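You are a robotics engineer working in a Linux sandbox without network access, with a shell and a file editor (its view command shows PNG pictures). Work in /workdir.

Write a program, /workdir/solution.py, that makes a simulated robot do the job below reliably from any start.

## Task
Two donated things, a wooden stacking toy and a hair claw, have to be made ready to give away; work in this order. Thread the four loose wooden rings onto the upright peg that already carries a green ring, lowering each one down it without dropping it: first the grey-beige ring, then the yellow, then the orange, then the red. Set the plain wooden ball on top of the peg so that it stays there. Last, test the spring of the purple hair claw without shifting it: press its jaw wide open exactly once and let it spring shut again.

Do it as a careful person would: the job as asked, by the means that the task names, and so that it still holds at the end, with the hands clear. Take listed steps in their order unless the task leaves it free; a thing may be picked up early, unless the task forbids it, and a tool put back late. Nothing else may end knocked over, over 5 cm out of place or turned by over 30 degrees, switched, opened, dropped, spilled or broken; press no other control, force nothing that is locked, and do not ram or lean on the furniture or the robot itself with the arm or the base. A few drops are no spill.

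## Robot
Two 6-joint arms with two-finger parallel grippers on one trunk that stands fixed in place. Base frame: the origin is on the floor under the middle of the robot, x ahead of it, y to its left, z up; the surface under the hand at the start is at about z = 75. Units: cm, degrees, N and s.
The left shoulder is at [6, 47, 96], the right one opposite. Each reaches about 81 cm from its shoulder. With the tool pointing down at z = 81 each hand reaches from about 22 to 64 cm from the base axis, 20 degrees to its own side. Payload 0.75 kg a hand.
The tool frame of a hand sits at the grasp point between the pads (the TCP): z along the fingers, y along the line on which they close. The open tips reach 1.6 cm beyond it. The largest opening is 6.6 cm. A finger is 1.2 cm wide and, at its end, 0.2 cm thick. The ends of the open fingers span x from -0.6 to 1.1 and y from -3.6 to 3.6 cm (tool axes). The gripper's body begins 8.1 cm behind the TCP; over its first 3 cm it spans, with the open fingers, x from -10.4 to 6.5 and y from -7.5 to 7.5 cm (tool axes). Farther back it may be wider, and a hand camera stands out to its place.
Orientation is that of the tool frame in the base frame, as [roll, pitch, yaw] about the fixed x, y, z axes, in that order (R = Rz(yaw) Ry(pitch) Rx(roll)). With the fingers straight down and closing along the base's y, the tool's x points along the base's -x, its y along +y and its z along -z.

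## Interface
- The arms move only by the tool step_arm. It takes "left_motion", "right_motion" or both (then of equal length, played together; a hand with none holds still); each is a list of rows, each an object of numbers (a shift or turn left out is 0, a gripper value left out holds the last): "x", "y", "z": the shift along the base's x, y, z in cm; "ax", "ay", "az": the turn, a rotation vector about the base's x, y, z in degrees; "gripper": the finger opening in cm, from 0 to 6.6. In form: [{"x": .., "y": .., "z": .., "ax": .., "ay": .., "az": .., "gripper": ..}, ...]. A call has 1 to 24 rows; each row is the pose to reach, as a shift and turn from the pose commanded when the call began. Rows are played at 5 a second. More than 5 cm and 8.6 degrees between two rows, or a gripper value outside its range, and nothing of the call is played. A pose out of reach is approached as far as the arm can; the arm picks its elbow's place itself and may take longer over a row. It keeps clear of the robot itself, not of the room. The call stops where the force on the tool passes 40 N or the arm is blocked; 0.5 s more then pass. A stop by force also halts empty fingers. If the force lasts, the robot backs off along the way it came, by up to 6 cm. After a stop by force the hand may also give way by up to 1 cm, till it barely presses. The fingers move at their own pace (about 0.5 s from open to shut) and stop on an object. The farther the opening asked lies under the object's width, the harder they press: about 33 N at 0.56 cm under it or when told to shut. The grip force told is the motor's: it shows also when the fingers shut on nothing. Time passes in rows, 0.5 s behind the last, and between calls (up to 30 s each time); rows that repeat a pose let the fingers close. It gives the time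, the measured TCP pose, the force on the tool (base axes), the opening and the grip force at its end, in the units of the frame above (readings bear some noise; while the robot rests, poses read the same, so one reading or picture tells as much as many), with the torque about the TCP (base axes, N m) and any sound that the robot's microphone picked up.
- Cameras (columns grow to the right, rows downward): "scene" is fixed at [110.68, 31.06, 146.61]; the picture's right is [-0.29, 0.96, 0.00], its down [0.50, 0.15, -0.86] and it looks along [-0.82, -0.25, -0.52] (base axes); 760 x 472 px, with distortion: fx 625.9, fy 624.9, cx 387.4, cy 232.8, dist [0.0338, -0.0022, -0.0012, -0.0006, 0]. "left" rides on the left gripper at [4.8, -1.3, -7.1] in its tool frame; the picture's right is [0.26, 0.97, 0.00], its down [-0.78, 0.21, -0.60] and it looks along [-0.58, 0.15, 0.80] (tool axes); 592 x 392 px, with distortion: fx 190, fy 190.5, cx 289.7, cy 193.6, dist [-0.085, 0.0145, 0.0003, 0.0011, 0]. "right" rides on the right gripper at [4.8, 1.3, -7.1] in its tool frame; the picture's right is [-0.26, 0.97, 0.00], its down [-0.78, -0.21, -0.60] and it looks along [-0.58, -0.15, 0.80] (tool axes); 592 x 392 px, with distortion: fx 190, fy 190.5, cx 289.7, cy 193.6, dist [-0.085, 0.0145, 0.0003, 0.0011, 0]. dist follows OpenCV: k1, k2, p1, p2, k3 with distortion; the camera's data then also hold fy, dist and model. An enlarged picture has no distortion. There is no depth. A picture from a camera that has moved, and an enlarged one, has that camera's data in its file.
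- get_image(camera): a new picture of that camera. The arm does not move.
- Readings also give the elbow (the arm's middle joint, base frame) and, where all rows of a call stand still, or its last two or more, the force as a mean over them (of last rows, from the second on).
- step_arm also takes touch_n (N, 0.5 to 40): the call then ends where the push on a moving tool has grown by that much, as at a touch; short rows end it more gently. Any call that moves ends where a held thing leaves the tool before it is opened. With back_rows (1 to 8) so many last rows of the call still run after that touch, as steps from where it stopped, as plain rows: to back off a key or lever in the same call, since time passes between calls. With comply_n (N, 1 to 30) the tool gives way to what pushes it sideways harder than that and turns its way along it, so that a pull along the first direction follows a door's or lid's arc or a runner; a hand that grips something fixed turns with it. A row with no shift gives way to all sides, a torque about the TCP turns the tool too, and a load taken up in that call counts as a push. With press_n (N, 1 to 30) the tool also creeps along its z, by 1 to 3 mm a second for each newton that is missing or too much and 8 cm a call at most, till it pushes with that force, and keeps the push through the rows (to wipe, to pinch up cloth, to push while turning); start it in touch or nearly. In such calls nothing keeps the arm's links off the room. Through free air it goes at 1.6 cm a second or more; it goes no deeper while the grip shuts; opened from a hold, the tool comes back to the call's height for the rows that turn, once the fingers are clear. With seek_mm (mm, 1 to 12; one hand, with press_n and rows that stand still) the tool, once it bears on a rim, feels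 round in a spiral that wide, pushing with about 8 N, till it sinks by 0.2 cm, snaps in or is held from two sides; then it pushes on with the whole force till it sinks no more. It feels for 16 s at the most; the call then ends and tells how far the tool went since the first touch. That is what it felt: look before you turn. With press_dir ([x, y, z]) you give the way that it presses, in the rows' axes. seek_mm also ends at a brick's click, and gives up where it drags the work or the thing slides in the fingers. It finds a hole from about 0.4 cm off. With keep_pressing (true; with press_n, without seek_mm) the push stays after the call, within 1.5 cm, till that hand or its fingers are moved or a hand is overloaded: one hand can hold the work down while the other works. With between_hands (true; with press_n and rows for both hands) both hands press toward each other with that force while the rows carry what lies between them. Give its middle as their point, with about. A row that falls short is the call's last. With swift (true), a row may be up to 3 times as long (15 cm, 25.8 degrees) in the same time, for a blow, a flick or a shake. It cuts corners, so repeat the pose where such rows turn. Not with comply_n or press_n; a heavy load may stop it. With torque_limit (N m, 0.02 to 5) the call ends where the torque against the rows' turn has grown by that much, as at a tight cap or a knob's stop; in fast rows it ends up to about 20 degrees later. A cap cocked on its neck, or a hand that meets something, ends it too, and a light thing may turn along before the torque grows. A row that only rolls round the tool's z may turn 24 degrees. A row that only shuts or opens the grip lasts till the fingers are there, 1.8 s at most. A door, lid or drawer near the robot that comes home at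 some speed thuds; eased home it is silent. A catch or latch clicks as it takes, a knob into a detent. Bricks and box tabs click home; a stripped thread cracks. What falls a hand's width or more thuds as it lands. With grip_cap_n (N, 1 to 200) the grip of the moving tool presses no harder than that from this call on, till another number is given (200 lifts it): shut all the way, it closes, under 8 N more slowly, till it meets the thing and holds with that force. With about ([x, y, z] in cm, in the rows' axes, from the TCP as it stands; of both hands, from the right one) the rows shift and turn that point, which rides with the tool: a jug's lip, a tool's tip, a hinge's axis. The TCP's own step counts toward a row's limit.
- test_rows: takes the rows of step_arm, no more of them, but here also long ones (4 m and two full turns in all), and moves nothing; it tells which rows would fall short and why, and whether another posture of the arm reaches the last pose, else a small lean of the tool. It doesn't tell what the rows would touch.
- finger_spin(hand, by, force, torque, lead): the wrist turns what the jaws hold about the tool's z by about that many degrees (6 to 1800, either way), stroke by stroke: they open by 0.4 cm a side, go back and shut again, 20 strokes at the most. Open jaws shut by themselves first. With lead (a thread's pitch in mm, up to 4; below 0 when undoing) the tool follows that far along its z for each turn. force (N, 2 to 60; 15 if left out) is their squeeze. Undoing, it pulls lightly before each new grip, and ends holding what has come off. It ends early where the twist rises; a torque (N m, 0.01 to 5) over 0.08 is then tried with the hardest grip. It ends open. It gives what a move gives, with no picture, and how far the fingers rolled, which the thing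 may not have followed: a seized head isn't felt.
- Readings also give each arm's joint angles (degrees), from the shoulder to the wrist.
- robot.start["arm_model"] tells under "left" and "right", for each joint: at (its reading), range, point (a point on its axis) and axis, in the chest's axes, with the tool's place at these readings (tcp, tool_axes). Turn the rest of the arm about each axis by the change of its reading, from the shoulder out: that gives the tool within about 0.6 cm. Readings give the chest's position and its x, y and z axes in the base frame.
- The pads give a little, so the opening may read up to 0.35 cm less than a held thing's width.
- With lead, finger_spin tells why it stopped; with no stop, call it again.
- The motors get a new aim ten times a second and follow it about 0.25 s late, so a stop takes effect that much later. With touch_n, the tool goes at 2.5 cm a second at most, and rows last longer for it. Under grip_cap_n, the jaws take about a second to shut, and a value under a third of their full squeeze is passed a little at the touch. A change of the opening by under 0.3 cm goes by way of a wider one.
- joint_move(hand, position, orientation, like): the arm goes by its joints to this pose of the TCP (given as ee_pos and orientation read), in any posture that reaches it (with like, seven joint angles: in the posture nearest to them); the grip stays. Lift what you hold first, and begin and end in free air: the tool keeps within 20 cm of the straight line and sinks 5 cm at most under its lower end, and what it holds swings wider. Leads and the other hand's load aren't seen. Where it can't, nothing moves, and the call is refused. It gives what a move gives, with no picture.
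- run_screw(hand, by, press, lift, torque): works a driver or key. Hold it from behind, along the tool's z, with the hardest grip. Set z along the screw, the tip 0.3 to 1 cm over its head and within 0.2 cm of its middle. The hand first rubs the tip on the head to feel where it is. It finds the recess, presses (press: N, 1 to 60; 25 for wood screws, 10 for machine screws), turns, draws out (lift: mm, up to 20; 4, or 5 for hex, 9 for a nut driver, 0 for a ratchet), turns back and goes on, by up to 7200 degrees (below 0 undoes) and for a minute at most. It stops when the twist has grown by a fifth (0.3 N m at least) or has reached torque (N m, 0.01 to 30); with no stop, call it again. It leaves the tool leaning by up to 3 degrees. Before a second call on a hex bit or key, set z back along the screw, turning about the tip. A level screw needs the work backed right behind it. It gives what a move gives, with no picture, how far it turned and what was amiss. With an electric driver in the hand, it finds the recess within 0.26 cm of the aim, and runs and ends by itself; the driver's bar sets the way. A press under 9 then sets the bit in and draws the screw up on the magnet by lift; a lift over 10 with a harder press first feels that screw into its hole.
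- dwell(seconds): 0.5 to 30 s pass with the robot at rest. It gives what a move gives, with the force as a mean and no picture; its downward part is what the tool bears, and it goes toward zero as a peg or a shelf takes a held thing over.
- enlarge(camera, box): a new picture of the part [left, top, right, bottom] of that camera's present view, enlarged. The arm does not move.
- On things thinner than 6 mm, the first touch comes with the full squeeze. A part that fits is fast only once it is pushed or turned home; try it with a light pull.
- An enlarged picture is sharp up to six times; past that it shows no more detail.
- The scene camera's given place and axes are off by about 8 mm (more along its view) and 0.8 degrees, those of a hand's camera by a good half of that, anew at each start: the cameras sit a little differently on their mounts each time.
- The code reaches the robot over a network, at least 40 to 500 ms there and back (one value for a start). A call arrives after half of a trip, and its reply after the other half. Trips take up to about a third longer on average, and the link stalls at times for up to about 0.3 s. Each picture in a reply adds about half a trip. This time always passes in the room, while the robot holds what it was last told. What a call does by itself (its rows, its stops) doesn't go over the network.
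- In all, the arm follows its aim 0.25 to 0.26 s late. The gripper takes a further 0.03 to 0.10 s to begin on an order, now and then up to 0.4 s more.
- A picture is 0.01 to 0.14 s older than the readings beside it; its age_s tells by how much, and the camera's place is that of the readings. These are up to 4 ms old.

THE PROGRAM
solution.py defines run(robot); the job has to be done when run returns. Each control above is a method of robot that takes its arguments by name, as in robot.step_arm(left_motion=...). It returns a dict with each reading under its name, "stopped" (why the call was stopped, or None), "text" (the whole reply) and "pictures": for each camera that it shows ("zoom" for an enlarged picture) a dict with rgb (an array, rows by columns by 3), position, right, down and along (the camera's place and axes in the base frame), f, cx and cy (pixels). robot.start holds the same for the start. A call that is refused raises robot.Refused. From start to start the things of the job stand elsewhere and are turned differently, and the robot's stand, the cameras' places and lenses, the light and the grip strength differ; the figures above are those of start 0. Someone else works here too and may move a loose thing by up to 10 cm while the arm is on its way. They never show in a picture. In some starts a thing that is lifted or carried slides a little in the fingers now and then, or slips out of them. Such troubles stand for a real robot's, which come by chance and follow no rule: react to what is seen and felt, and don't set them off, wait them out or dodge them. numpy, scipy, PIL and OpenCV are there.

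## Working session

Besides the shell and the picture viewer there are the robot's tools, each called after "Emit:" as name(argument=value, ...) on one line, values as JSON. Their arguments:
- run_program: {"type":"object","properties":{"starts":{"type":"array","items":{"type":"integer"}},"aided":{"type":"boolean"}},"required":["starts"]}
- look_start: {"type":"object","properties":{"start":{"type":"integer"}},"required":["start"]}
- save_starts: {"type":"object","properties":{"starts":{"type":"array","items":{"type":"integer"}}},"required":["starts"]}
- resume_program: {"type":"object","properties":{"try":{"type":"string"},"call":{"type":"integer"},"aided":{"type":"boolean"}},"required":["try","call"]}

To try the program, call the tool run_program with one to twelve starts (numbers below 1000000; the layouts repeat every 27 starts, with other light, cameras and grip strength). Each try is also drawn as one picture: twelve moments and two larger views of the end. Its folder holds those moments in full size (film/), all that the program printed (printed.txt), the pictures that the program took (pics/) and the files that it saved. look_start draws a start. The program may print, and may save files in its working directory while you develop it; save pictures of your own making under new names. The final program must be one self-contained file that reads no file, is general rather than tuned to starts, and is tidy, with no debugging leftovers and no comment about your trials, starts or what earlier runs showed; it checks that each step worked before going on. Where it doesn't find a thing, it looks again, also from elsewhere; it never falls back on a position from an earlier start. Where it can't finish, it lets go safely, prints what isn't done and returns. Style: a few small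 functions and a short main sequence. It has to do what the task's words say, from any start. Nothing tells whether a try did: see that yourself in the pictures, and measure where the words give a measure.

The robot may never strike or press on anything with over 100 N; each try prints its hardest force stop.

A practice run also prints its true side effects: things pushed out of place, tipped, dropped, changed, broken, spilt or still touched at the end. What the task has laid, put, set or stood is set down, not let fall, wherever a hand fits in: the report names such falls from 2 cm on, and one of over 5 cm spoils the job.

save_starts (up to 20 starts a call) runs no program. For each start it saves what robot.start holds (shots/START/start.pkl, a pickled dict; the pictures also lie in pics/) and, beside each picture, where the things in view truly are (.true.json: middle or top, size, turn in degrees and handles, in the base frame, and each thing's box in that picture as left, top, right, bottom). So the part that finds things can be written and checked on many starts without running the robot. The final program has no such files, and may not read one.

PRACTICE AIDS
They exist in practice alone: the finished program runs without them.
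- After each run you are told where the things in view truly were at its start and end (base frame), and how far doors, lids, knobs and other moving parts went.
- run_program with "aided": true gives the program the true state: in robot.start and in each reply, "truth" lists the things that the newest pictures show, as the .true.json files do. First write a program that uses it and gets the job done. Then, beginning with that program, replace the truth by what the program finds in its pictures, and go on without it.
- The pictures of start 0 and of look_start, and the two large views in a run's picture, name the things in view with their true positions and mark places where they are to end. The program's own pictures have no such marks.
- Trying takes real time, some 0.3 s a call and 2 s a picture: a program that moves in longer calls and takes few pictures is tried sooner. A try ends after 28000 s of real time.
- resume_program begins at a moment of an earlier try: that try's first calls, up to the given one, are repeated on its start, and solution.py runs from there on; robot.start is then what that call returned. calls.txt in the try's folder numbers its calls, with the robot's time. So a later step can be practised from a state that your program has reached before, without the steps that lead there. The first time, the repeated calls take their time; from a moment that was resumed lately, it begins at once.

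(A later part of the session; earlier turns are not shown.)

```bash
cd /workdir && cat dev/core.py
```

```text
"""Thread the rings and the ball onto the stacking peg, then test the hair claw's spring.

Things are found by fitting their outlines to pictures. The right hand does the work and is
guided by its own camera, which is calibrated on the fingertips and on the upright peg.
Lengths are in cm, angles in degrees.
"""
from collections import namedtuple
from contextlib import suppress
from itertools import product

import cv2
import numpy as np
from scipy.spatial.transform import Rotation

UP = np.array([0.0, 0.0, 1.0])
TABLE_Z, CARRY_Z, OPEN = 75.0, 95.0, 6.6
RING_RADIUS = {"grey-beige": 3.2, "yellow": 2.9, "orange": 2.7, "red": 2.45}
RING_HEIGHT, HOLE_RADIUS, BALL_RADIUS, PEG_HEIGHT = 1.85, 0.85, 2.35, 12.6
# How far above the table each thing's origin lies: the peg's tip, the claw's hinge, the others' middle.
HEIGHT = {"peg": PEG_HEIGHT, **dict.fromkeys(RING_RADIUS, RING_HEIGHT / 2), "ball": 2.2, "claw": 3.1}
# Lowest and highest hue, saturation and brightness, with the table as white.
COLOURS = {"grey-beige": [(28, 0.07, 0.35), (80, 0.38, 1.3)], "green": [(35, 0.04, 0.2), (120, 0.4, 0.98)],
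           "yellow": [(40, 0.5, 0.35), (60, 1, 2)], "orange": [(17, 0.5, 0.35), (31, 1, 2)],
           "red": [(2, 0.42, 0.3), (17, 1, 2)], "wood": [(22, 0.2, 0.35), (46, 0.72, 2)],
           "ball": [(27.5, 0.28, 0.35), (43, 0.72, 2)], "purple": [(235, 0.1, 0.05), (320, 0.8, 1.2)],
           "black": [(0, 0, 0), (360, 1, 0.42)]}
GOOD_MATCH = 0.62

Part = namedtuple("Part", "points colour hollow loose", defaults=(False, False))


class Failed(Exception):
    """A step that could not be done."""


# ---------------------------------------------------------------- geometry

def norm(vector):
    return float(np.linalg.norm(vector))


def unit(vector):
    return vector / np.linalg.norm(vector, axis=-1, keepdims=True)


def angle(a, b):
    return np.degrees(np.arctan2(norm(np.cross(a, b)), a @ b))


def turn(vector):
    return Rotation.from_rotvec(vector, degrees=True).as_matrix()


def hand_axes(toward, lean):
    """Fingers down, with their tips swung by `lean` toward a bearing; the camera looks that way."""
    return turn([0, 0, toward]) @ turn([0, -lean, 0]) @ np.diag([-1.0, 1.0, -1.0])


class Pose:
    def __init__(self, pos, axes=np.eye(3)):
        self.pos, self.axes = np.array(pos, float), axes

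    def __call__(self, points):
        return np.asarray(points) @ self.axes.T + self.pos

    def __matmul__(self, other):
        return Pose(self(other.pos), self.axes @ other.axes)

    def __add__(self, shift):
        return Pose(self.pos + shift, self.axes)

    def inverse(self):
        return Pose(-self.pos @ self.axes, self.axes.T)

    def moved(self, step):
        """Shifted by step[:3] and turned on the spot by step[3:]."""
        return Pose(self.pos + step[:3], turn(step[3:]) @ self.axes)

    def step_to(self, other):
        return np.r_[other.pos - self.pos, Rotation.from_matrix(other.axes @ self.axes.T).as_rotvec(degrees=True)]


def heading(pose):
    return np.degrees(np.arctan2(-pose.axes[0, 1], pose.axes[1, 1]))


def upright(pose):
    return Pose(pose.pos, turn([0, 0, heading(pose)]))


def overhead(pose):
    return pose + UP * max(0, CARRY_Z - pose.pos[2])


# ---------------------------------------------------------------- shapes: lists of convex parts, the uppermost first

def lathe(radius, low, high, rounding):
    """Surface points of an upright cylinder with rounded edges."""
    around = np.linspace(0, 2 * np.pi, 96, endpoint=False)
    arc = np.linspace(0, np.pi / 2, 1 + int(12 * rounding ** 0.5))
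    radii, rise = radius - rounding * (1 - np.cos(arc)), rounding * (1 - np.sin(arc))
    return np.concatenate([np.c_[r * np.cos(around), r * np.sin(around), np.full(96, z)]
                           for r, z in zip(np.r_[radii, radii], np.r_[low + rise, high - rise])])


def ring_shape(name):
    half = RING_HEIGHT / 2
    return [Part(lathe(HOLE_RADIUS, half, half, 0), name, hollow=True),
            Part(lathe(RING_RADIUS[name], -half, half, 0.56), name)]


def seat(count):
    """The top of the stack, from the peg's tip, with so many rings above the green one."""
    return 1.8 + (1 + count) * RING_HEIGHT - PEG_HEIGHT


def peg_shape(stacked):
    """The peg, from its tip, with these things above the green ring. They have play on it."""
    discs = [(3.4, "green")] + [(RING_RADIUS[name], name) for name in stacked if name != "ball"]
    rings = [Part(lathe(radius, seat(i - 1), seat(i), 0.56), colour, loose=True) for i, (radius, colour) in enumerate(discs)]
    level = seat(len(discs) - 1)
    top = Part(lathe(0.6, level - 0.3, 0, 0.38), "wood")
    if "ball" in stacked:
        top = Part(BALL_SHAPE[0].points + (level + HEIGHT["ball"]) * UP, "wood")
    return [top, *rings[::-1], Part(lathe(3.6, -PEG_HEIGHT, seat(-1), 0.56), "green")]


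def finger_shape(width, length):
    """The last `length` cm of both fingers, in the tool frame."""
    tip = np.array([[-0.1, -0.01, 1.6], [0.864, -0.01, 1.6], [0.864, 0.23, 1.6], [-0.1, 0.23, 1.6]])
    flare = np.array([[-0.337, 0.089, -1], [0.209, 0.089, -1], [0.209, 0.412, -1], [-0.337, 0.412, -1]])
    finger = np.r_[tip, tip + length * flare] + [0, width / 2, 0]
    return [Part(finger * [1, side, 1], "black") for side in (1, -1)]


def claw_shape():
    """The shut claw as one lump, from the middle of its hinge, which runs along y."""
    bends = np.array([(1.57, 4.08, -0.5), (2.05, 4.08, -1.6), (1.56, 4.08, -2.66), (0.3, 4.08, -2.8)])
    rib = (bends[:, None] + lathe(0.27, -0.27, 0.27, 0.27)[::13]).reshape(-1, 3)
    quarter = np.r_[rib, [(0.52, 4.47, 0.22), (0.52, 4.47, -0.22), (1.25, 2, 1.17), (1.1, 2, 1.3)]]
    return [Part(np.concatenate([quarter * [x, y, 1] for x in (1, -1) for y in (1, -1)]), "purple")]


CLAW_SHAPE = claw_shape()
BALL_SHAPE = [Part(lathe(BALL_RADIUS, -BALL_RADIUS, BALL_RADIUS, BALL_RADIUS), "ball")]
# Balls (x, y, z, radius) that cover the open hand, in the tool frame.
HAND_BULK = np.array([(x, side * y, z, r) for side in (1, -1) for x, y, z, r in
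                      [(0.4, 3.4, 1.2, 0.5), (0.3, 3.9, -0.5, 1), (0.2, 4.5, -2.5, 1.6), (0, 5.1, -4.5, 2.3),
                       (0, 5.1, -7, 2.2), (0, 5.5, -10, 2.8), (0, 2, -10, 3.3)]]
                     + [(5.4, 1.4, -7.9, 1.7), (-7.5, 0, -12.5, 3.8), (0, 0, -15, 3.5)])


# ---------------------------------------------------------------- seeing

def table_colour(rgb):
    pixels = rgb[::3, ::3].reshape(-1, 3).astype(np.float32)
    pale = pixels[pixels.min(1) > np.maximum(0.62 * pixels.max(1), 55)]
    if len(pale) < 100:
        return np.float32([200, 200, 200])
    return np.median(pale[pale.sum(1) >= np.percentile(pale.sum(1), 30)], axis=0)


def sample(image, pixels):
    flat = pixels.reshape(len(pixels), -1, 2).astype(np.float32)
    values = cv2.remap(image, flat, None, cv2.INTER_LINEAR, borderMode=cv2.BORDER_REPLICATE)
    return values.reshape(pixels.shape[:-1] + image.shape[2:])


class View:
    """A picture, the pose of its camera and the parts that stand in the way."""

    def __init__(self, picture, pose, tint, in_front=()):
        self.pose = pose
        self.focal = np.array([picture["f"], picture.get("fy", picture["f"])])
        self.centre = np.array([picture["cx"], picture["cy"]])
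        self.rgb = picture["rgb"]
        if "dist" in picture:
            lens = np.r_[np.c_[np.diag(self.focal), self.centre], [UP]]
            self.rgb = cv2.undistort(self.rgb, lens, np.array(picture["dist"], float))
        white = tint * table_colour(self.rgb).sum() / tint.sum()
        balanced = cv2.GaussianBlur(self.rgb.astype(np.float32), (0, 0), 0.7) / white
        self.hsv = cv2.cvtColor(balanced, cv2.COLOR_RGB2HSV)
        self.lab = cv2.cvtColor(0.75 * balanced, cv2.COLOR_RGB2Lab) * np.float32([1, 1.5, 1.5])
        self.masks = {name: cv2.inRange(self.hsv, *np.array(limits, float)) / np.float32(255)
                      for name, limits in COLOURS.items()}
        self.hidden = np.ones(self.rgb.shape[:2], np.uint8)
        self.hidden[4:-4, 4:-4] = 0
        for points in in_front:
            self.cover(self.hidden, points)
        self.fill_claw()

    def fill_claw(self):
        """Paint over the gaps between the claw's teeth, so that it has one plain outline."""
        mask = cv2.medianBlur(np.uint8(self.masks["purple"]) & (1 - self.hidden), 3)
        mask = cv2.morphologyEx(mask, cv2.MORPH_CLOSE, np.ones((3, 3)))
        for patch in cv2.findContours(mask, cv2.RETR_EXTERNAL, cv2.CHAIN_APPROX_SIMPLE)[0]:
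            if cv2.contourArea(patch) > 250:
                cv2.fillConvexPoly(self.masks["purple"], cv2.convexHull(patch), 1)
                cv2.fillConvexPoly(self.lab, cv2.convexHull(patch), (30, 40, -40))

    def project(self, points):
        local = self.pose.inverse()(points)
        return local[..., :2] / np.maximum(local[..., 2:], 0.5) * self.focal + self.centre

    def scale(self, place):
        """Pixels to the centimetre at this place."""
        return self.focal[0] / norm(place - self.pose.pos)

    def cover(self, mask, points):
        hull = cv2.convexHull(np.round(self.project(points)).astype(np.int32))
        cv2.fillConvexPoly(mask, hull, 1)
        cv2.polylines(mask, [hull], True, 1, 4)

    def outline(self, shape, pose):
        """Points along the shape's outline: place, outward normal in the picture, part, whether in sight."""
        covered, found = np.zeros_like(self.hidden), []
        for index, part in enumerate(shape):
            points = pose(part.points)
            hull = cv2.convexHull(self.project(points).astype(np.float32), returnPoints=False)[:, 0]
            corners = points[np.r_[hull, hull[0]]]
            sides = np.diff(self.project(corners), axis=0) + 1e-9
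            run = np.r_[0, np.cumsum(np.hypot(*sides.T))]
            stops = np.linspace(0, run[-1], int(np.clip(run[-1] / 4, 20, 100)), endpoint=False)
            places = np.stack([np.interp(stops, run, column) for column in corners.T], axis=1)
            normals = unit(sides[np.searchsorted(run, stops, "right") - 1, ::-1]) * [1, -1]
            free = sample(covered, self.project(places)) == 0
            found.append((places[free], normals[free] * (-1 if part.hollow else 1), np.full(free.sum(), index)))
            if not part.hollow:
                self.cover(covered, points)
        places, normals, parts = (np.concatenate(column) for column in zip(*found))
        return places, normals, parts, sample(self.hidden, self.project(places)) == 0

    def likeness(self, shape, pose, steps, margin, unseen=0.25):
        """For each step from the pose: how well the right colour ends within `margin` of the outline."""
        places, normals, parts, _ = self.outline(shape, pose)
        moved = (places - pose.pos) @ turn(steps[:, 3:]).transpose(0, 2, 1) + (pose.pos + steps[:, :3])[:, None]
        pixels = self.project(moved)
        across = normals * max(1.5, margin * self.scale(places.mean(0)))
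        contrast = np.linalg.norm(sample(self.lab, pixels - across) - sample(self.lab, pixels + across), axis=2)
        score = np.minimum(contrast / 14, 1)
        for index in np.unique(parts):
            score[:, parts == index] *= sample(self.masks[shape[index].colour], (pixels - across)[:, parts == index])
        return np.nanmean(np.where(sample(self.hidden, pixels), unseen, score), axis=1)

    def search(self, shape, pose, spread):
        """The likeliest pose within about `spread` of this one, by ever narrower sampling."""
        random, covariance = np.random.default_rng(0), np.diag(spread ** 2)
        for margin in (0.5, 0.45, 0.35, 0.25, 0.18, 0.12, 0.08):
            steps = random.multivariate_normal(np.zeros(6), covariance, 1200)
            steps[:200] *= 0.3
            best = steps[np.argsort(-self.likeness(shape, pose, steps, margin))[:30]]
            pose, covariance = pose.moved(best[0]), np.cov(best.T) + np.diag((0.03 * spread) ** 2)
        return pose

    def edges(self, pixels, normals, colours, reach):
        """How far along each normal the colour ends at a clear edge, and whether there is one."""
        offsets = np.arange(-reach - 1.5, reach + 1.6, 0.5)
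        lines = pixels[:, None] + offsets[:, None] * normals[:, None]
        along = (normals[:, ::-1] * [1, -1])[:, None]
        profile = sum(sample(self.lab, lines + shift * along) for shift in (-1, 0, 1)) / 3
        slope = np.linalg.norm(profile[:, 4:] - profile[:, :-4], axis=2)
        before, here, after, offsets = slope[:, :-2], slope[:, 1:-1], slope[:, 2:], offsets[3:-3]
        peaks = here * (here >= before) * (here >= after) * np.exp(-0.5 * (offsets / reach) ** 2)
        for colour in set(colours):
            peaks[colours == colour] *= 0.4 + 0.6 * sample(self.masks[colour], lines[colours == colour, :-6])
        exact = offsets + 0.25 * (after - before) / np.maximum(2 * here - before - after, 1e-6)
        chosen = np.arange(len(pixels)), peaks.argmax(1)
        return exact[chosen], here[chosen] * (peaks[chosen] > 0) > 1.5

    def refine(self, shape, pose, expected, spread):
        """Lay the outline on the picture's edges. Gives the pose and the share of the outline that agrees."""
        colours = np.array([part.colour for part in shape])
        plays = np.zeros((len(shape), 2))  # how far each part lies off the shape's axis
        prior = np.r_[spread, np.repeat([0.06 if part.loose else 1e-4 for part in shape], 2)] ** -2
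        for reach in np.geomspace(max(5, 0.2 * self.scale(pose.pos)), 2, 7).clip(2.5):
            shifted = [part._replace(points=part.points + [*play, 0]) for part, play in zip(shape, plays)]
            places, normals, parts, seen = self.outline(shifted, pose)
            if seen.sum() < np.clip(0.3 * len(seen), 12, 40):
                return pose, 0.0
            places, normals, parts = places[seen], normals[seen], parts[seen]
            pixels, local = self.project(places), pose.inverse()(places)
            gaps, clear = self.edges(pixels, normals, colours[parts], reach)
            slopes = np.stack([((self.project(pose.moved(step)(local)) - pixels) * normals).sum(1) * 1e3
                               for step in np.eye(6) * 1e-3], axis=1)
            slopes = np.hstack([slopes] + [slopes[:, :2] * (parts == i)[:, None] for i in range(len(shape))])
            step, back = np.zeros(len(prior)), np.r_[pose.step_to(expected), -plays.ravel()]
            for _ in range(6):
                weights = clear / (1 + ((gaps - slopes @ step) * 6 / reach) ** 2)
                step = np.linalg.solve(slopes.T * weights @ slopes + np.diag(prior), slopes.T * weights @ gaps + prior * back)
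            pose, plays = pose.moved(step[:6]), plays + step[6:].reshape(-1, 2)
        agree = clear & (abs(gaps - slopes @ step) < max(1, 0.03 * self.scale(pose.pos)))
        return pose, float(agree.mean())

    def match(self, shape, expected, shift):
        """The shape's best pose within about `shift` of the expected one, and how well it matches (0 to 1)."""
        tilt = 0.01 if shape is BALL_SHAPE else 3
        spread = np.r_[np.broadcast_to(shift, 3), tilt, tilt, 15 if shape is CLAW_SHAPE else 0.01]
        best = expected, 0.0
        for scope in (0, [1, 1, 0.3, 0.3, 0.3, 1], 1):
            guess = self.search(shape, expected, spread * scope) if scope else expected
            pose, share = self.refine(shape, guess, expected, spread)
            if share:
                score = (2 * share + self.likeness(shape, pose, np.zeros((1, 6)), 0.25, np.nan)[0]) / 3
                best = max(best, (pose, score), key=lambda match: match[1])
            if best[1] > 0.95:
                break
        return best

    def fit(self, shape, expected, shift, least=GOOD_MATCH):
        """The shape's pose near the expected one, or None where the picture does not show it."""
        pose, score = self.match(shape, expected, shift)
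        return pose if score > least else None

    def find(self, shape, height):
        """Search the whole table within reach for a shape whose origin lies `height` above it."""
        grid = np.arange(-4, 4, 0.4)
        steps = np.array([(x, y, 0, 0, 0, 0) for x in grid for y in grid])
        spots = []
        for x, y, yaw in product(range(18, 76, 8), range(-54, 20, 8), (0, 45, 90, 135) if shape is CLAW_SHAPE else (0,)):
            cell = Pose([x, y, TABLE_Z + height], turn([0, 0, yaw]))
            if sample(self.masks[shape[0].colour] * (1 - self.hidden), self.project(cell.pos + steps[:, :3])).any():
                scores = self.likeness(shape, cell, steps, 0.45)
                spots.append((scores.max(), cell.moved(steps[scores.argmax()])))
        for score, spot in sorted(spots, key=lambda spot: -spot[0])[:3]:
            pose = self.fit(shape, spot, 0.6, GOOD_MATCH + 0.05) if score > 0.4 else None
            if pose:
                return pose
        return None


# ---------------------------------------------------------------- moving

class Arm:
    """One arm: its pose, its camera and moves that make up for the friction in its joints."""

    def __init__(self, robot, side):
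        self.robot, self.side, self.reading = robot, side, robot.start
        model = robot.start["arm_model"][side]
        joints = np.array([model["point"][i] for i in (1, 3, 5)] + [model["tcp"]])
        self.shoulder = joints[0] + robot.start["chest position"]
        self.links = np.linalg.norm(np.diff(joints, axis=0), axis=1)
        self.skew = np.eye(3)  # turns the hand's axes as read into the true ones
        self.lens = robot.start["pictures"][side]
        self.tint = table_colour(self.lens["rgb"])
        self.mount = self.pose.inverse() @ camera_pose(self.lens)

    @property
    def pose(self):
        axes = Rotation.from_euler("xyz", self.reading[self.side + "_orientation"], degrees=True).as_matrix()
        return Pose(self.reading[self.side + "_ee_pos"], self.skew @ axes)

    @property
    def width(self):
        return self.reading[self.side + "_width"]

    def bearing(self, place):
        return np.degrees(np.arctan2(*(place - self.shoulder)[1::-1]))

    def twist(self, pose):
        """How far the hand at this pose is turned from facing away from the shoulder."""
        return (heading(pose) - self.bearing(pose.pos) + 180) % 360 - 180

    def joints(self, pose):
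        """A point on each joint's axis, and those axes, with the hand at this pose."""
        upper, fore, hand = self.links
        fingers = self.skew.T @ pose.axes[:, 2]
        wrist = pose.pos - hand * fingers
        span, outward = norm(wrist - self.shoulder), unit(wrist - self.shoulder)
        level = unit(np.cross(UP, outward))
        along = (span ** 2 + upper ** 2 - fore ** 2) / (2 * span)
        elbow = self.shoulder + along * outward + max(upper ** 2 - along ** 2, 4) ** 0.5 * np.cross(outward, level)
        forearm = unit(wrist - elbow)
        return (np.array([self.shoulder, self.shoulder, elbow, wrist, wrist, wrist]),
                np.array([UP, level, level, forearm, unit(np.cross(forearm, fingers)), fingers]))

    def strain(self, pose):
        """Zero for an easy pose; more with the arm stretched or the wrist straight; infinite out of reach."""
        points, axes = self.joints(pose)
        slack = self.links[:2].sum() - norm(points[3] - self.shoulder)
        bend = angle(axes[3], axes[5])
        if slack < 1 or not 15 < bend < 120 or angle(axes[2], axes[4]) > 110 or angle(axes[4], pose.axes[:, 1]) > 155:
            return np.inf
        return max(0, 3.5 - slack) + max(0, 35 - bend) / 6

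    def jacobian(self, pose):
        points, axes = self.joints(pose)
        return np.r_[np.radians(np.cross(axes, pose.pos - points)).T, axes.T]

    def turns(self, pose, step):
        """How far each joint turns for this step."""
        return np.linalg.lstsq(self.jacobian(pose), step, rcond=None)[0]

    def lead(self, pose, step, less):
        """How far the command has to run ahead for the joints to follow this step."""
        levers = np.hypot(*(pose.pos - self.joints(pose)[0]).T[:2])
        play = (np.array([0.12, 0.019 * levers[1], 0.014 * levers[2], 0.15, 0.1, 0]) - less).clip(0)
        return self.jacobian(pose) @ (play * np.clip(self.turns(pose, step) / 0.1, -1, 1))

    def play(self, steps, widths=()):
        rows = [dict(zip(("x", "y", "z", "ax", "ay", "az"), map(float, step))) for step in steps]
        for row, width in zip(rows, widths):
            row["gripper"] = float(width)
        try:
            self.reading = self.robot.step_arm(**{self.side + "_motion": rows})
        except self.robot.Refused as refusal:
            raise Failed(f"a move was refused: {refusal}") from refusal
        if self.reading["stopped"]:
            raise Failed(f"the arm was stopped: {self.reading['stopped']}")

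    def move(self, goal, pace=2.5, less=0):
        """Go straight to the goal at `pace` cm a row, with each joint's lead cut by `less`."""
        start = self.pose
        step = start.step_to(goal)
        count = int(max(norm(step[:3]) / pace, norm(step[3:]) / 5.5)) + 1
        if count > 19:
            self.move(start.moved(step / 2), pace)
            self.move(goal, pace * 1.1)
        else:
            parts = np.outer(np.minimum(np.arange(1, count + 4) / count, 1), step)
            leads = np.array([np.zeros(6)] + [self.lead(start.moved(part), step, less) for part in parts])
            self.play([*(parts + (leads[:-1] + leads[1:]) / 2), step])

    def settle(self, goal, within=0.07, pace=1.0):
        """Move, and correct until the readings are that near the goal (twice that in height)."""
        less, before = 0, 0
        for _ in range(7):
            step = self.pose.step_to(goal)
            if norm(step[:3] * [1, 1, 0.5]) < within:
                return
            turns = self.turns(self.pose, step)
            less, before = less + np.minimum(0.3 * abs(turns), 0.07) * (turns * before < 0), turns
            self.move(goal, pace, less)
        if norm(goal.pos - self.pose.pos) > within + 0.3:
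            raise Failed("the hand cannot get to its place")

    def rise(self):
        if self.pose.pos[2] < CARRY_Z - 1.5:
            self.move(overhead(self.pose), 1.5)

    def travel(self, goal):
        """Go up, then across to above the goal, never turning the wrist through its dead zone."""
        self.rise()
        ends = self.pose, overhead(goal)
        twists = [self.twist(end) for end in ends]
        if abs(twists[0] - twists[1]) > 100:
            middle = (ends[0].pos + ends[1].pos) / 2
            lean = np.mean([angle(end.axes[:, 2], -UP) for end in ends])
            self.move(Pose(middle, hand_axes(self.bearing(middle) + np.mean(twists), lean)))
        self.move(ends[1])

    def grip(self, width, rows=1):
        widths = np.r_[np.linspace(self.width, width, rows + 1)[1:], [width] * 3].clip(0, OPEN)
        self.play(np.zeros((len(widths), 6)), widths)

    def picture(self, points=None):
        """A picture from the hand's camera, enlarged around these points if any are given."""
        if points is None:
            return self.robot.get_image(camera=self.side)["pictures"][self.side]
        return enlarged(self.robot, self.side, self.pose @ self.mount, points)

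    def look(self, points=None):
        fingers = [self.pose(part.points) for part in finger_shape(self.width, 6)]
        return View(self.picture(points), self.pose @ self.mount, self.tint, fingers)


def camera_pose(picture):
    axes = np.array([picture["right"], picture["down"], picture["along"]]).T
    return Pose(picture["position"], Rotation.from_matrix(axes).as_matrix())


def extent(shape, pose, margin):
    """Points all round a shape, up to `margin` outside it."""
    points = pose(np.concatenate([part.points[::17] for part in shape]))
    return (points[:, None] + margin * np.r_[np.eye(3), -np.eye(3)]).reshape(-1, 3)


def enlarged(robot, camera, pose, points):
    lens = robot.start["pictures"][camera]
    local, size = pose.inverse()(points), np.array(lens["rgb"].shape[1::-1])
    pixels = local[:, :2] / np.maximum(local[:, 2:], 1) * lens["f"] + [lens["cx"], lens["cy"]]
    low = np.clip(pixels.min(0), 0, size - 60)
    box = np.r_[low, np.clip(pixels.max(0), low + 60, size)]
    return robot.enlarge(camera=camera, box=[int(edge) for edge in box])["pictures"]["zoom"]
```

```bash
cd /workdir && cat dev/job.py dev/harness.py dev/mk.sh dev/o.sh dev/ed.py
```

```text
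# ---------------------------------------------------------------- knowing where things are

class Table:
    """Where each thing was last seen, what is on the peg and what is in the hand."""

    def __init__(self, robot, arm):
        self.robot, self.arm = robot, arm
        self.places, self.stacked, self.in_hand = {}, [], None
        self.lens = robot.start["pictures"]["scene"]
        self.offset = np.zeros(3)  # from where the fixed camera sees a thing to where the hand's camera does

    def shape(self, name):
        if name == "peg":
            return peg_shape(self.stacked)
        return {"ball": BALL_SHAPE, "claw": CLAW_SHAPE}.get(name) or ring_shape(name)

    def scene(self):
        corners = np.array([(x, y, TABLE_Z + 3) for x in (16, 70) for y in (-52, 14)])
        picture = enlarged(self.robot, "scene", camera_pose(self.lens), corners)
        return View(picture, camera_pose(self.lens) + self.offset, table_colour(self.lens["rgb"]))

    def views(self):
        """Views of the table: from the fixed camera, then from the hand at one lookout after another."""
        yield self.scene()
        for x, y in ((30, -28), (42, -12), (24, -14), (46, -34), (22, -42)):
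            place = np.array([x, y, 102])
            self.arm.travel(Pose(place, hand_axes(self.arm.bearing(place), 20)))
            yield self.arm.look()
            yield self.scene()

    def survey(self, view, names=HEIGHT):
        """Note where the view shows the things. True if any of them is at a new place."""
        moved = False
        for name in names:
            if name in self.stacked or name == self.in_hand:
                continue
            shape, known = self.shape(name), self.places.get(name)
            pose = known and view.fit(shape, known, 0.8) or view.find(shape, HEIGHT[name])
            if pose and not (known and norm(pose.pos - known.pos) < 2):
                self.places[name], moved = upright(pose), True
            for part in shape if pose else ():
                view.cover(view.hidden, pose(part.points))
        return moved

    def locate(self, name):
        """The thing's pose. If that is not known, search for it."""
        views = self.views()
        while name not in self.places:
            view = next(views, None)
            if not view:
                raise Failed(f"cannot find the {label(name)}")
            self.survey(view)
        return self.places[name]

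    def see(self, name, shift, view=None):
        """Measure a thing with the hand's camera, within about `shift` of where it was last seen."""
        shape, expected = self.shape(name), self.places.pop(name)
        view = view or self.arm.look(extent(shape, expected, 0.5 + 1.5 * shift))
        pose = view.fit(shape, upright(expected), shift)
        if not pose:
            raise Failed(f"the {label(name)} is not where it was")
        self.places[name] = pose
        return pose

    def blocks(self, name):
        """A thing's bulk as upright blocks: half width, half length, radius added to both, and height."""
        if name == "peg":
            top = (0, 0, BALL_RADIUS, PEG_HEIGHT + 3) if "ball" in self.stacked else (0, 0, 0.6, PEG_HEIGHT)
            return [top, (0, 0, 3.6, PEG_HEIGHT + seat(len(self.stacked)))]
        if name == "claw":
            return [(2.3, 4.5, 0, 3.2), (1.3, 2, 0, 4.4)]
        return [(0, 0, RING_RADIUS.get(name, BALL_RADIUS), 2 * HEIGHT[name])]

    def clearance(self, hand, skip):
        """The gap between the hand at this pose and the nearest thing."""
        gaps = [np.inf]
        for name, pose in self.places.items():
            balls = upright(pose).inverse()(hand(HAND_BULK[:, :3])) + HEIGHT[name] * UP
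            for *half, radius, top in self.blocks(name) if name != skip else ():
                aside = np.hypot(*(abs(balls[:, :2]) - half).clip(0).T) - radius
                gaps.append(min(np.hypot(aside.clip(0), (balls[:, 2] - top).clip(0)) - HAND_BULK[:, 3]))
        return min(gaps)

    def easiest(self, name, hands):
        """Of these poses of the hand at a thing, the one within easy reach and clear of the other things."""
        def cost(hand):
            strain = max(self.arm.strain(hand), self.arm.strain(overhead(hand)))
            crowding = max(0, 3 - self.clearance(hand, name)) ** 2
            return strain + crowding + abs(angle(hand.axes[:, 2], -UP) - 20) / 10 + abs(self.arm.twist(hand)) / 100

        best = min(hands, key=cost)
        if cost(best) == np.inf:
            raise Failed(f"the {label(name)} is out of reach")
        return best


def label(name):
    return name + " ring" if name in RING_RADIUS else name


# ---------------------------------------------------------------- the job

class Job:
    def __init__(self, robot):
        self.robot, self.arm = robot, Arm(robot, "right")
        self.table = Table(robot, self.arm)
        self.held = None  # the pose, in the tool frame, of the thing in the hand
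        self.source = None  # the hand's pose when it took that thing

    def prepare(self):
        left = Arm(self.robot, "left")
        left.reading = self.arm.reading
        if left.pose.pos[1] < 35:
            left.move(Pose([38, 46, 108], hand_axes(0, 0)))
        tip = self.table.locate("peg").pos
        self.arm.travel(Pose(tip + 7 * UP, hand_axes(self.arm.bearing(tip), 22)))
        self.calibrate_mount()
        self.calibrate_skew()

    def calibrate_mount(self):
        """Find where the camera sits on the hand from the fingertips in its picture."""
        arm, spread = self.arm, np.array([0.6, 0.6, 0.7, 0.4, 0.4, 0.4])
        tips = arm.pose([(1.5, -4.6, 1.6), (1.5, 4.6, 1.6), (-1.5, 0, 1.6), (-1.5, -4.6, 1.6)])
        view = View(arm.picture(tips), arm.mount, arm.tint)
        shape, nominal = finger_shape(OPEN, 4), Pose([0, 0, 0])
        pose, share = view.refine(shape, view.search(shape, nominal, spread), nominal, spread)
        if share < 0.5:
            raise Failed("cannot make out the fingertips")
        arm.mount = pose.inverse() @ arm.mount

    def calibrate_skew(self):
        """Find how the hand is truly turned, from the upright peg seen at both ends of a sideways move."""
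        arm, table, middle, seen = self.arm, self.table, self.arm.pose, []
        for side, shift in ((-5, 2), (5, 1)):
            arm.move(middle + side * middle.axes[:, 1])
            seen.append((arm.pose.pos, table.see("peg", shift)))
        (here, first), (there, second) = seen
        apparent = (first.pos - here) - (second.pos - there)
        axis = unit(first.axes[:, 2] + second.axes[:, 2])
        fix, _ = Rotation.align_vectors([UP, unit(there - here)], [axis, unit(apparent)], [5, 1])
        if norm(fix.apply(apparent) - (there - here)) > 0.6 or fix.magnitude() > np.radians(14):
            raise Failed("two views of the peg disagree")
        arm.skew = fix.as_matrix() @ arm.skew
        table.places["peg"] = peg = Pose(there + fix.apply(second.pos - there))
        from_afar = table.scene().fit(table.shape("peg"), peg, [2, 2, 0.1])
        if from_afar:
            table.offset += peg.pos - from_afar.pos
            table.places = {"peg": peg}

    def grasp_pose(self, name, axes):
        """The hand's pose for gripping a thing round its middle, with the fingertips just off the table."""
        up = axes[2]
        depth = 0.6 if name == "ball" else 1.6 + (0.7 + 0.414 * up[0]) / up[2]
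        return Pose(self.table.places[name].pos - axes @ [0.45, 0, depth], axes)

    def go_over(self, name, poses):
        """Travel to above the easiest of the hand's poses at a thing, and again if things were moved meanwhile."""
        for _ in range(3):
            goal = self.table.easiest(name, poses(self.table.locate(name)))
            self.arm.travel(goal)
            if not self.table.survey(self.table.scene()):
                break
        return goal.axes

    def pick(self, name):
        arm, table = self.arm, self.table
        axes = self.go_over(name, lambda pose: [self.grasp_pose(name, hand_axes(arm.bearing(pose.pos) + twist, lean))
                                                for twist in range(-150, 151, 10) for lean in range(15, 56, 5)])
        for shift, height in ((2, 6), (0.6, 2.4)):
            table.see(name, shift)
            arm.settle(self.grasp_pose(name, axes) + height * UP, shift / 4, 2)
        table.see(name, 0.3)
        goal = self.grasp_pose(name, axes)
        arm.settle(goal + 1.9 * UP)
        arm.settle(goal, 0.1, 0.5)
        pose = table.see(name, 0.3)
        if norm(self.grasp_pose(name, axes).pos - arm.pose.pos) > 0.4:
            raise Failed(f"the {label(name)} is not between the fingers")
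        table.in_hand, self.source = name, arm.pose
        del table.places[name]
        arm.grip(0, rows=6)
        self.held = arm.pose.inverse() @ Pose(pose.pos)
        self.held.pos[1] = 0
        self.check_grip()

    def holds(self):
        name = self.table.in_hand
        return name and -0.8 < self.arm.width - 2 * RING_RADIUS.get(name, BALL_RADIUS) < 0.1

    def check_grip(self):
        if not self.holds():
            raise Failed(f"the {label(self.table.in_hand)} is not in the hand")

    def let_go(self):
        self.table.in_hand = None
        if self.arm.width < OPEN - 0.05:
            self.arm.grip(OPEN)
        self.arm.rise()

    def put_back(self):
        """Set the thing in the hand down where it was taken from."""
        self.arm.travel(self.source)
        self.arm.settle(self.source + 2 * UP, 0.5, 2)
        self.arm.move(self.source + 0.1 * UP, 0.5)
        self.let_go()

    def lean(self):
        """The hand's lean that holds the thing level."""
        up = self.held.axes[:, 2]
        return np.degrees(np.arctan2(-up[0], -up[2]))

    def over_peg(self, toward, gap, ahead=0):
        """The hand's pose that holds the thing level, its underside `gap` above the peg's tip and `ahead` beyond."""
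        peg, axes = self.table.places["peg"], hand_axes(toward, self.lean())
        place = peg(min(gap, 0) * UP) + turn([0, 0, toward]) @ [ahead - 0.1, 0, max(gap, 0)]
        return Pose(place - axes @ self.held(-HEIGHT[self.table.in_hand] * UP), axes)

    def heading_at_peg(self):
        """The straightest heading at which the arm can take the thing all the way down the peg."""
        bearing = self.arm.bearing(self.table.locate("peg").pos)
        for twist in sorted(range(-90, 91, 10), key=abs):
            if all(self.arm.strain(self.over_peg(bearing + twist, gap)) < np.inf for gap in (6, 0, seat(len(self.table.stacked)))):
                return bearing + twist
        raise Failed("the peg is out of reach")

    def look_past_load(self, margin):
        """Measure the thing in the hand. Gives a view of the peg beyond it, and whether the thing was made out."""
        arm, table = self.arm, self.table
        self.check_grip()
        shape, expected = table.shape(table.in_hand), arm.pose @ self.held
        view = arm.look(np.r_[extent(shape, expected, 1.5), extent(table.shape("peg"), table.places["peg"], margin)])
        pose = view.fit(shape, expected, 0.3)
        self.held = arm.pose.inverse() @ (pose or expected)
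        view.cover(view.hidden, (pose or expected)(shape[-1].points))
        return view, bool(pose)

    def align(self, toward):
        """Bring the hole of the thing in the hand just above the tip of the peg."""
        arm, name, extra = self.arm, self.table.in_hand, self.lean() - 25
        arm.travel(self.over_peg(toward, 6, -0.45 * extra))
        for shift, gap, ahead, within in ((1.2, 2, (2 if name == "ball" else 3) - 0.08 * extra, 0.3), (0.3, 0.6, 0, 0.07)):
            view, made_out = self.look_past_load(0.5 + shift)
            if not made_out:
                raise Failed(f"cannot make out the {label(name)} in the hand")
            self.table.see("peg", shift, view)
            arm.settle(self.over_peg(toward, gap, ahead), within)

    def follow_peg(self):
        """Measure the peg again from close by, where most of it may be hidden."""
        table = self.table
        peg = self.look_past_load(0.8)[0].fit(table.shape("peg"), table.places["peg"], 0.2)
        if not peg and table.survey(table.scene(), ["peg"]):
            raise Failed("the peg was moved")
        return peg or table.places["peg"]

    def lower(self, toward):
        """Put the thing over the peg's tip and guide it down to just above the stack."""
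        arm, table = self.arm, self.table
        self.follow_peg()
        entered = self.over_peg(toward, -1)
        for _ in range(2):
            if arm.pose.pos[2] > entered.pos[2] + 0.3:
                arm.move(entered, 0.5)
        if arm.pose.pos[2] > entered.pos[2] + 0.45:
            raise Failed(f"the {label(table.in_hand)} does not go over the peg")
        rest = seat(len(table.stacked)) + 0.25
        for gap in np.linspace(-1, rest, int((-1 - rest) / 2.8) + 2)[1:]:
            table.places["peg"] = self.follow_peg()
            arm.move(self.over_peg(toward, gap), 0.5)
        self.follow_peg()
        if arm.pose.pos[2] > self.over_peg(toward, rest).pos[2] + 0.7:
            raise Failed(f"the {label(table.in_hand)} does not go down the peg")

    def is_seated(self, name):
        """Look whether the stack is better matched with this thing on top than without."""
        arm, table = self.arm, self.table
        peg = upright(table.locate("peg"))
        toward = arm.bearing(peg.pos)
        arm.travel(Pose(peg.pos + turn([0, 0, toward]) @ [-4, 0, 8], hand_axes(toward, 18)))
        before, after = table.shape("peg"), peg_shape(table.stacked + [name])
        view = arm.look(extent(after, peg, 2))
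        (_, without), (pose, with_it) = view.match(before, peg, 1), view.match(after, peg, 1)
        if max(without, with_it) < GOOD_MATCH:
            del table.places["peg"]
            raise Failed("the peg is not where it was")
        if with_it > without:
            table.places["peg"] = pose
            table.stacked.append(name)
        return with_it > without

    def stack(self, name):
        """Put a thing on the peg, going on from wherever an earlier attempt left it."""
        if not self.holds():
            self.let_go()
            if name not in self.table.places:
                self.table.survey(self.table.scene())
            if name not in self.table.places and self.is_seated(name):
                return
            self.pick(name)
        toward = self.heading_at_peg()
        self.align(toward)
        self.lower(toward)
        self.let_go()
        if not self.is_seated(name):
            raise Failed(f"the {label(name)} is not on the peg")

    def pinch_pose(self, axes):
        """The hand's pose with its fingertips on either side of the claw's wings, just above the hinge."""
        claw = self.table.places["claw"]
        axes = turn([0, 0, (heading(claw) - heading(Pose(claw.pos, axes))) % 180 - 90]) @ axes
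        return Pose(claw.pos + (0.55 - 0.46 * axes[2, 0]) * UP - axes @ [0.4, 0, 1.6], axes)

    def straddle_claw(self):
        """Put the fingertips on either side of the claw's wings."""
        arm, table = self.arm, self.table
        self.let_go()
        axes = self.go_over("claw", lambda pose: [self.pinch_pose(hand_axes(heading(pose) + side, lean))
                                                  for side in (90, -90) for lean in range(15, 56, 5)])
        for shift, height in ((2, 6), (0.6, 2.5), (0.3, 0)):
            table.see("claw", shift)
            arm.settle(self.pinch_pose(axes) + height * UP, shift / 4, 2 if height else 0.5)
        table.see("claw", 0.3)
        if norm(self.pinch_pose(axes).pos - arm.pose.pos) > 0.4:
            raise Failed("the claw is not between the fingers")
        arm.grip(3.6)

    def test_claw(self):
        """Squeeze the wings together once, and let them go. The squeeze is never repeated."""
        arm, table = self.arm, self.table
        persist(self.straddle_claw)
        before = table.places["claw"]
        arm.grip(0)
        squeezed = arm.width
        arm.grip(OPEN, rows=3)
        after = table.see("claw", 0.6)
        self.let_go()
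        if not 0.6 < squeezed < 1.3:
            raise Failed("the claw's jaw was not held wide open")
        if norm(after.pos - before.pos) > 1:
            raise Failed("the claw has shifted")

    def withdraw(self):
        """Leave nothing in the hand, and the hand clear of the table."""
        if self.holds():
            self.put_back()
        self.let_go()


def persist(step, *arguments):
    """Do a step, and take it up again where it goes wrong."""
    for left in range(5, -1, -1):
        try:
            return step(*arguments)
        except Failed as trouble:
            if not left:
                raise
            print(f"Trying again: {trouble}.")


def run(robot):
    job = Job(robot)
    order = [*RING_RADIUS, "ball"]
    try:
        persist(job.prepare)
        for name in order:
            persist(job.stack, name)
        job.test_claw()
    except Failed as trouble:
        left = [f"putting the {label(name)} on the peg" for name in order if name not in job.table.stacked]
        print(f"Not done: {', '.join(left + ['testing the claw'])} ({trouble}).")
        with suppress(Failed):
            persist(job.withdraw)


# ======================= development harness =======================
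import pickle as _pk, time as _tm, traceback as _tb, sys as _sys
np.set_printoptions(precision=2,suppress=True,linewidth=200)
_LOG=[]; _OUT=[]; _IMS=[]; _ST={'truth':{},'t':0}
def _say(*a): _OUT.append(f"{len(_LOG)-1:3d} {_ST['t']:5.0f}s "+' '.join(str(x) for x in a))
def _things(r):
    out={}
    for t in r.get('truth') or []:
        n=t['name']
        if n=='stacking ring': n=min({'green':6.8,'grey-beige':6.4,'yellow':5.8,'orange':5.4,'red':4.9}.items(),key=lambda kv:abs(kv[1]-max(t['size'])))[0]
        out[{'stacking peg':'peg','wooden ball':'ball'}.get(n,n)]=t
    return out
class _Rec:
    def __init__(s,r): s._r=r; s.start=r.start; s.Refused=r.Refused; _LOG.append(('start',{},r.start)); _ST['truth']=_things(r.start)
    def __getattr__(s,n):
        f=getattr(s._r,n)
        def g(**k):
            r=f(**k); _LOG.append((n,k,r)); _ST['t']=r.get('time',_ST['t'])
            if r.get('pictures'): _ST['truth']=_things(r)
            ex=[l for l in r['text'].split('\n') if not l.startswith(('left_','right_','chest','time','right joints allow','left joints allow','taken')) and 'times;' not in l]
            if ex or r.get('stopped'): _say('!!',r.get('stopped'),ex)
            return r
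        return g
def _name(shape):
    c=shape[0].colour
    return {'wood':'peg','purple':'claw'}.get(c,c)
_FITS=[]; _init=View.__init__
def _ini(self,picture,pose,tint,in_front=()):
    _init(self,picture,pose,tint,in_front); self._src=(sum(len(r.get('pictures',{}))>0 for n,k,r in _LOG[1:]),{a:b for a,b in picture.items() if a!='rgb'},(pose.pos,pose.axes),tint,int(picture['rgb'].sum()))
View.__init__=_ini
_refine=View.refine
def _ref(self,*a,**k):
    out=_refine(self,*a,**k); _ST.setdefault('ref',[]).append(out); return out
View.refine=_ref
_fit=View.match
def _ft(self,shape,expected,*a,**k):
    _ST['ref']=[]; res=_fit(self,shape,expected,*a,**k); n=_name(shape); t=_ST['truth'].get(n); e=''; true=None
    p,share=next((r for r in _ST['ref'] if r[0] is res[0]),(expected,0)); out=res[1]>GOOD_MATCH
    if t: true=np.array(t['centre'])+[0,0,6.3*(n=='peg')]; e=f"err {p.pos-true} true {t['centre']} tilt {t.get('tilt')}"
    if n=='claw' and 'hair claw jaw' in _ST['truth']: t=_ST['truth']['hair claw jaw']; true=np.array(t['pivot']); e=f"err {p.pos-true} true {t['pivot']} {t['axis']} now {t['now']}"
    lk=self.likeness(shape,p,np.zeros((1,6)),.25,np.nan)[0] if share else 0; d=expected.step_to(p)
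    _say(f"  fit#{len(_IMS)} {n} share {share:.2f} like {lk:.2f} {'ok' if out else 'NO'} d {d[:3]} {d[3:].round(1)} {e}")
    im=self.rgb[...,::-1].copy(); pl,_,_,seen=self.outline(shape,p)
    for u,s in zip(self.project(pl),seen): cv2.circle(im,tuple(int(round(np.clip(v,-1e4,1e4))) for v in u),1,(0,255,0) if s else (255,0,255),-1)
    cv2.putText(im,f'#{len(_IMS)} c{len(_LOG)-1} {n} {share:.2f} {lk:.2f}',(4,im.shape[0]-8),0,.8,(0,0,255),2)
    _FITS.append(dict(src=self._src,hidden=cv2.imencode('.png',self.hidden)[1],name=n,parts=len(shape),expected=(expected.pos,expected.axes),a=a,k=k,true=true,got=(p.pos,p.axes),share=share,score=res[1],ball=shape[0].points[:,2].max()>2.5,ok=bool(out),by=[f.name for f in _tb.extract_stack()[-9:-1] if f.name!='g']))
    _IMS.append(cv2.imencode('.jpg',im)[1])
    return res
View.match=_ft
def _trace(cls,n):
    f=getattr(cls,n)
    def g(self,*a,**k):
        _say('>',n,*[x for x in a if isinstance(x,(str,int,float,list))]); r=f(self,*a,**k); arm=getattr(self,'arm',self)
        _say('<',n,(r.pos if isinstance(r,Pose) else r),'at',arm.pose.pos,'lean',round(angle(arm.pose.axes[:,2],-UP)),'w',arm.width); return r
    setattr(cls,n,g)
for _n in ['survey','pick','align','lower','calibrate_mount','calibrate_skew','test_claw','put_back','is_seated','let_go']:
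    for _c in (Job,Table):
        if hasattr(_c,_n): _trace(_c,_n)
import builtins as _bi
def print(*a): _say('PRINT',*a); _bi.print(*a)
_move=Arm.move
def _mv(self,goal,*a,**k):
    d=goal.pos-self.pose.pos; r=_move(self,goal,*a,**k); _say('    mv',d,'miss',self.pose.pos-goal.pos,'F',self.reading[self.side+'_wrist_force'],'w',self.width); return r
Arm.move=_mv
_grip=Arm.grip
def _gr(self,*a,**k):
    _grip(self,*a,**k); _say('    grip',a,self.width,self.reading['right_finger_force'],self.pose.pos)
Arm.grip=_gr
_run=run
def run(robot):
    t=_tm.process_time()
    try: _run(_Rec(robot))
    except Exception: _say(_tb.format_exc()); _bi.print(_tb.format_exc()[-100:])
    finally:
        _say('cpu',_tm.process_time()-t)
        open('out.txt','w').write('\n'.join(_OUT)+'\n'); _pk.dump(_IMS,open('ims.pkl','wb')); _pk.dump(_FITS,open('fits.pkl','wb'))
        if type(robot).__name__!='Replay':
            for i,(n,k,r) in enumerate(_LOG): _LOG[i]=(n,k,{**r,'pictures':{c:{a:b for a,b in p.items() if a!='rgb'} for c,p in r.get('pictures',{}).items()}})
            _pk.dump(_LOG,open('log.pkl','wb'))
cd /workdir; cat dev/core.py dev/job.py $1 dev/harness.py > solution.py; cat dev/core.py dev/job.py > dev/clean.py; python3 -c "import ast;ast.parse(open('solution.py').read())"
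# usage: o.sh run pattern  (compact log)
grep -E "$2" runs/$1/out.txt | sed -E 's/ +/ /g; s/\[ /[/g; s/ \]/]/g; s/(^|[^0-9])0\./\1./g; s/share //; s/like //' | cut -c1-${3:-150}
class F:
    def __init__(s,p): s.p='/workdir/dev/'+p; s.s=open(s.p).read()
    def rep(s,a,b):
        assert s.s.count(a)==1,(s.s.count(a),a); s.s=s.s.replace(a,b); s.save()
    def cut(s,a,b,new):
        assert s.s.count(a)==1,(s.s.count(a),a)
        i=s.s.index(a); j=s.s.index(b,i+1) if b else len(s.s); s.s=s.s[:i]+new+s.s[j:]; s.save()
    def save(s): open(s.p,'w').write(s.s)
```

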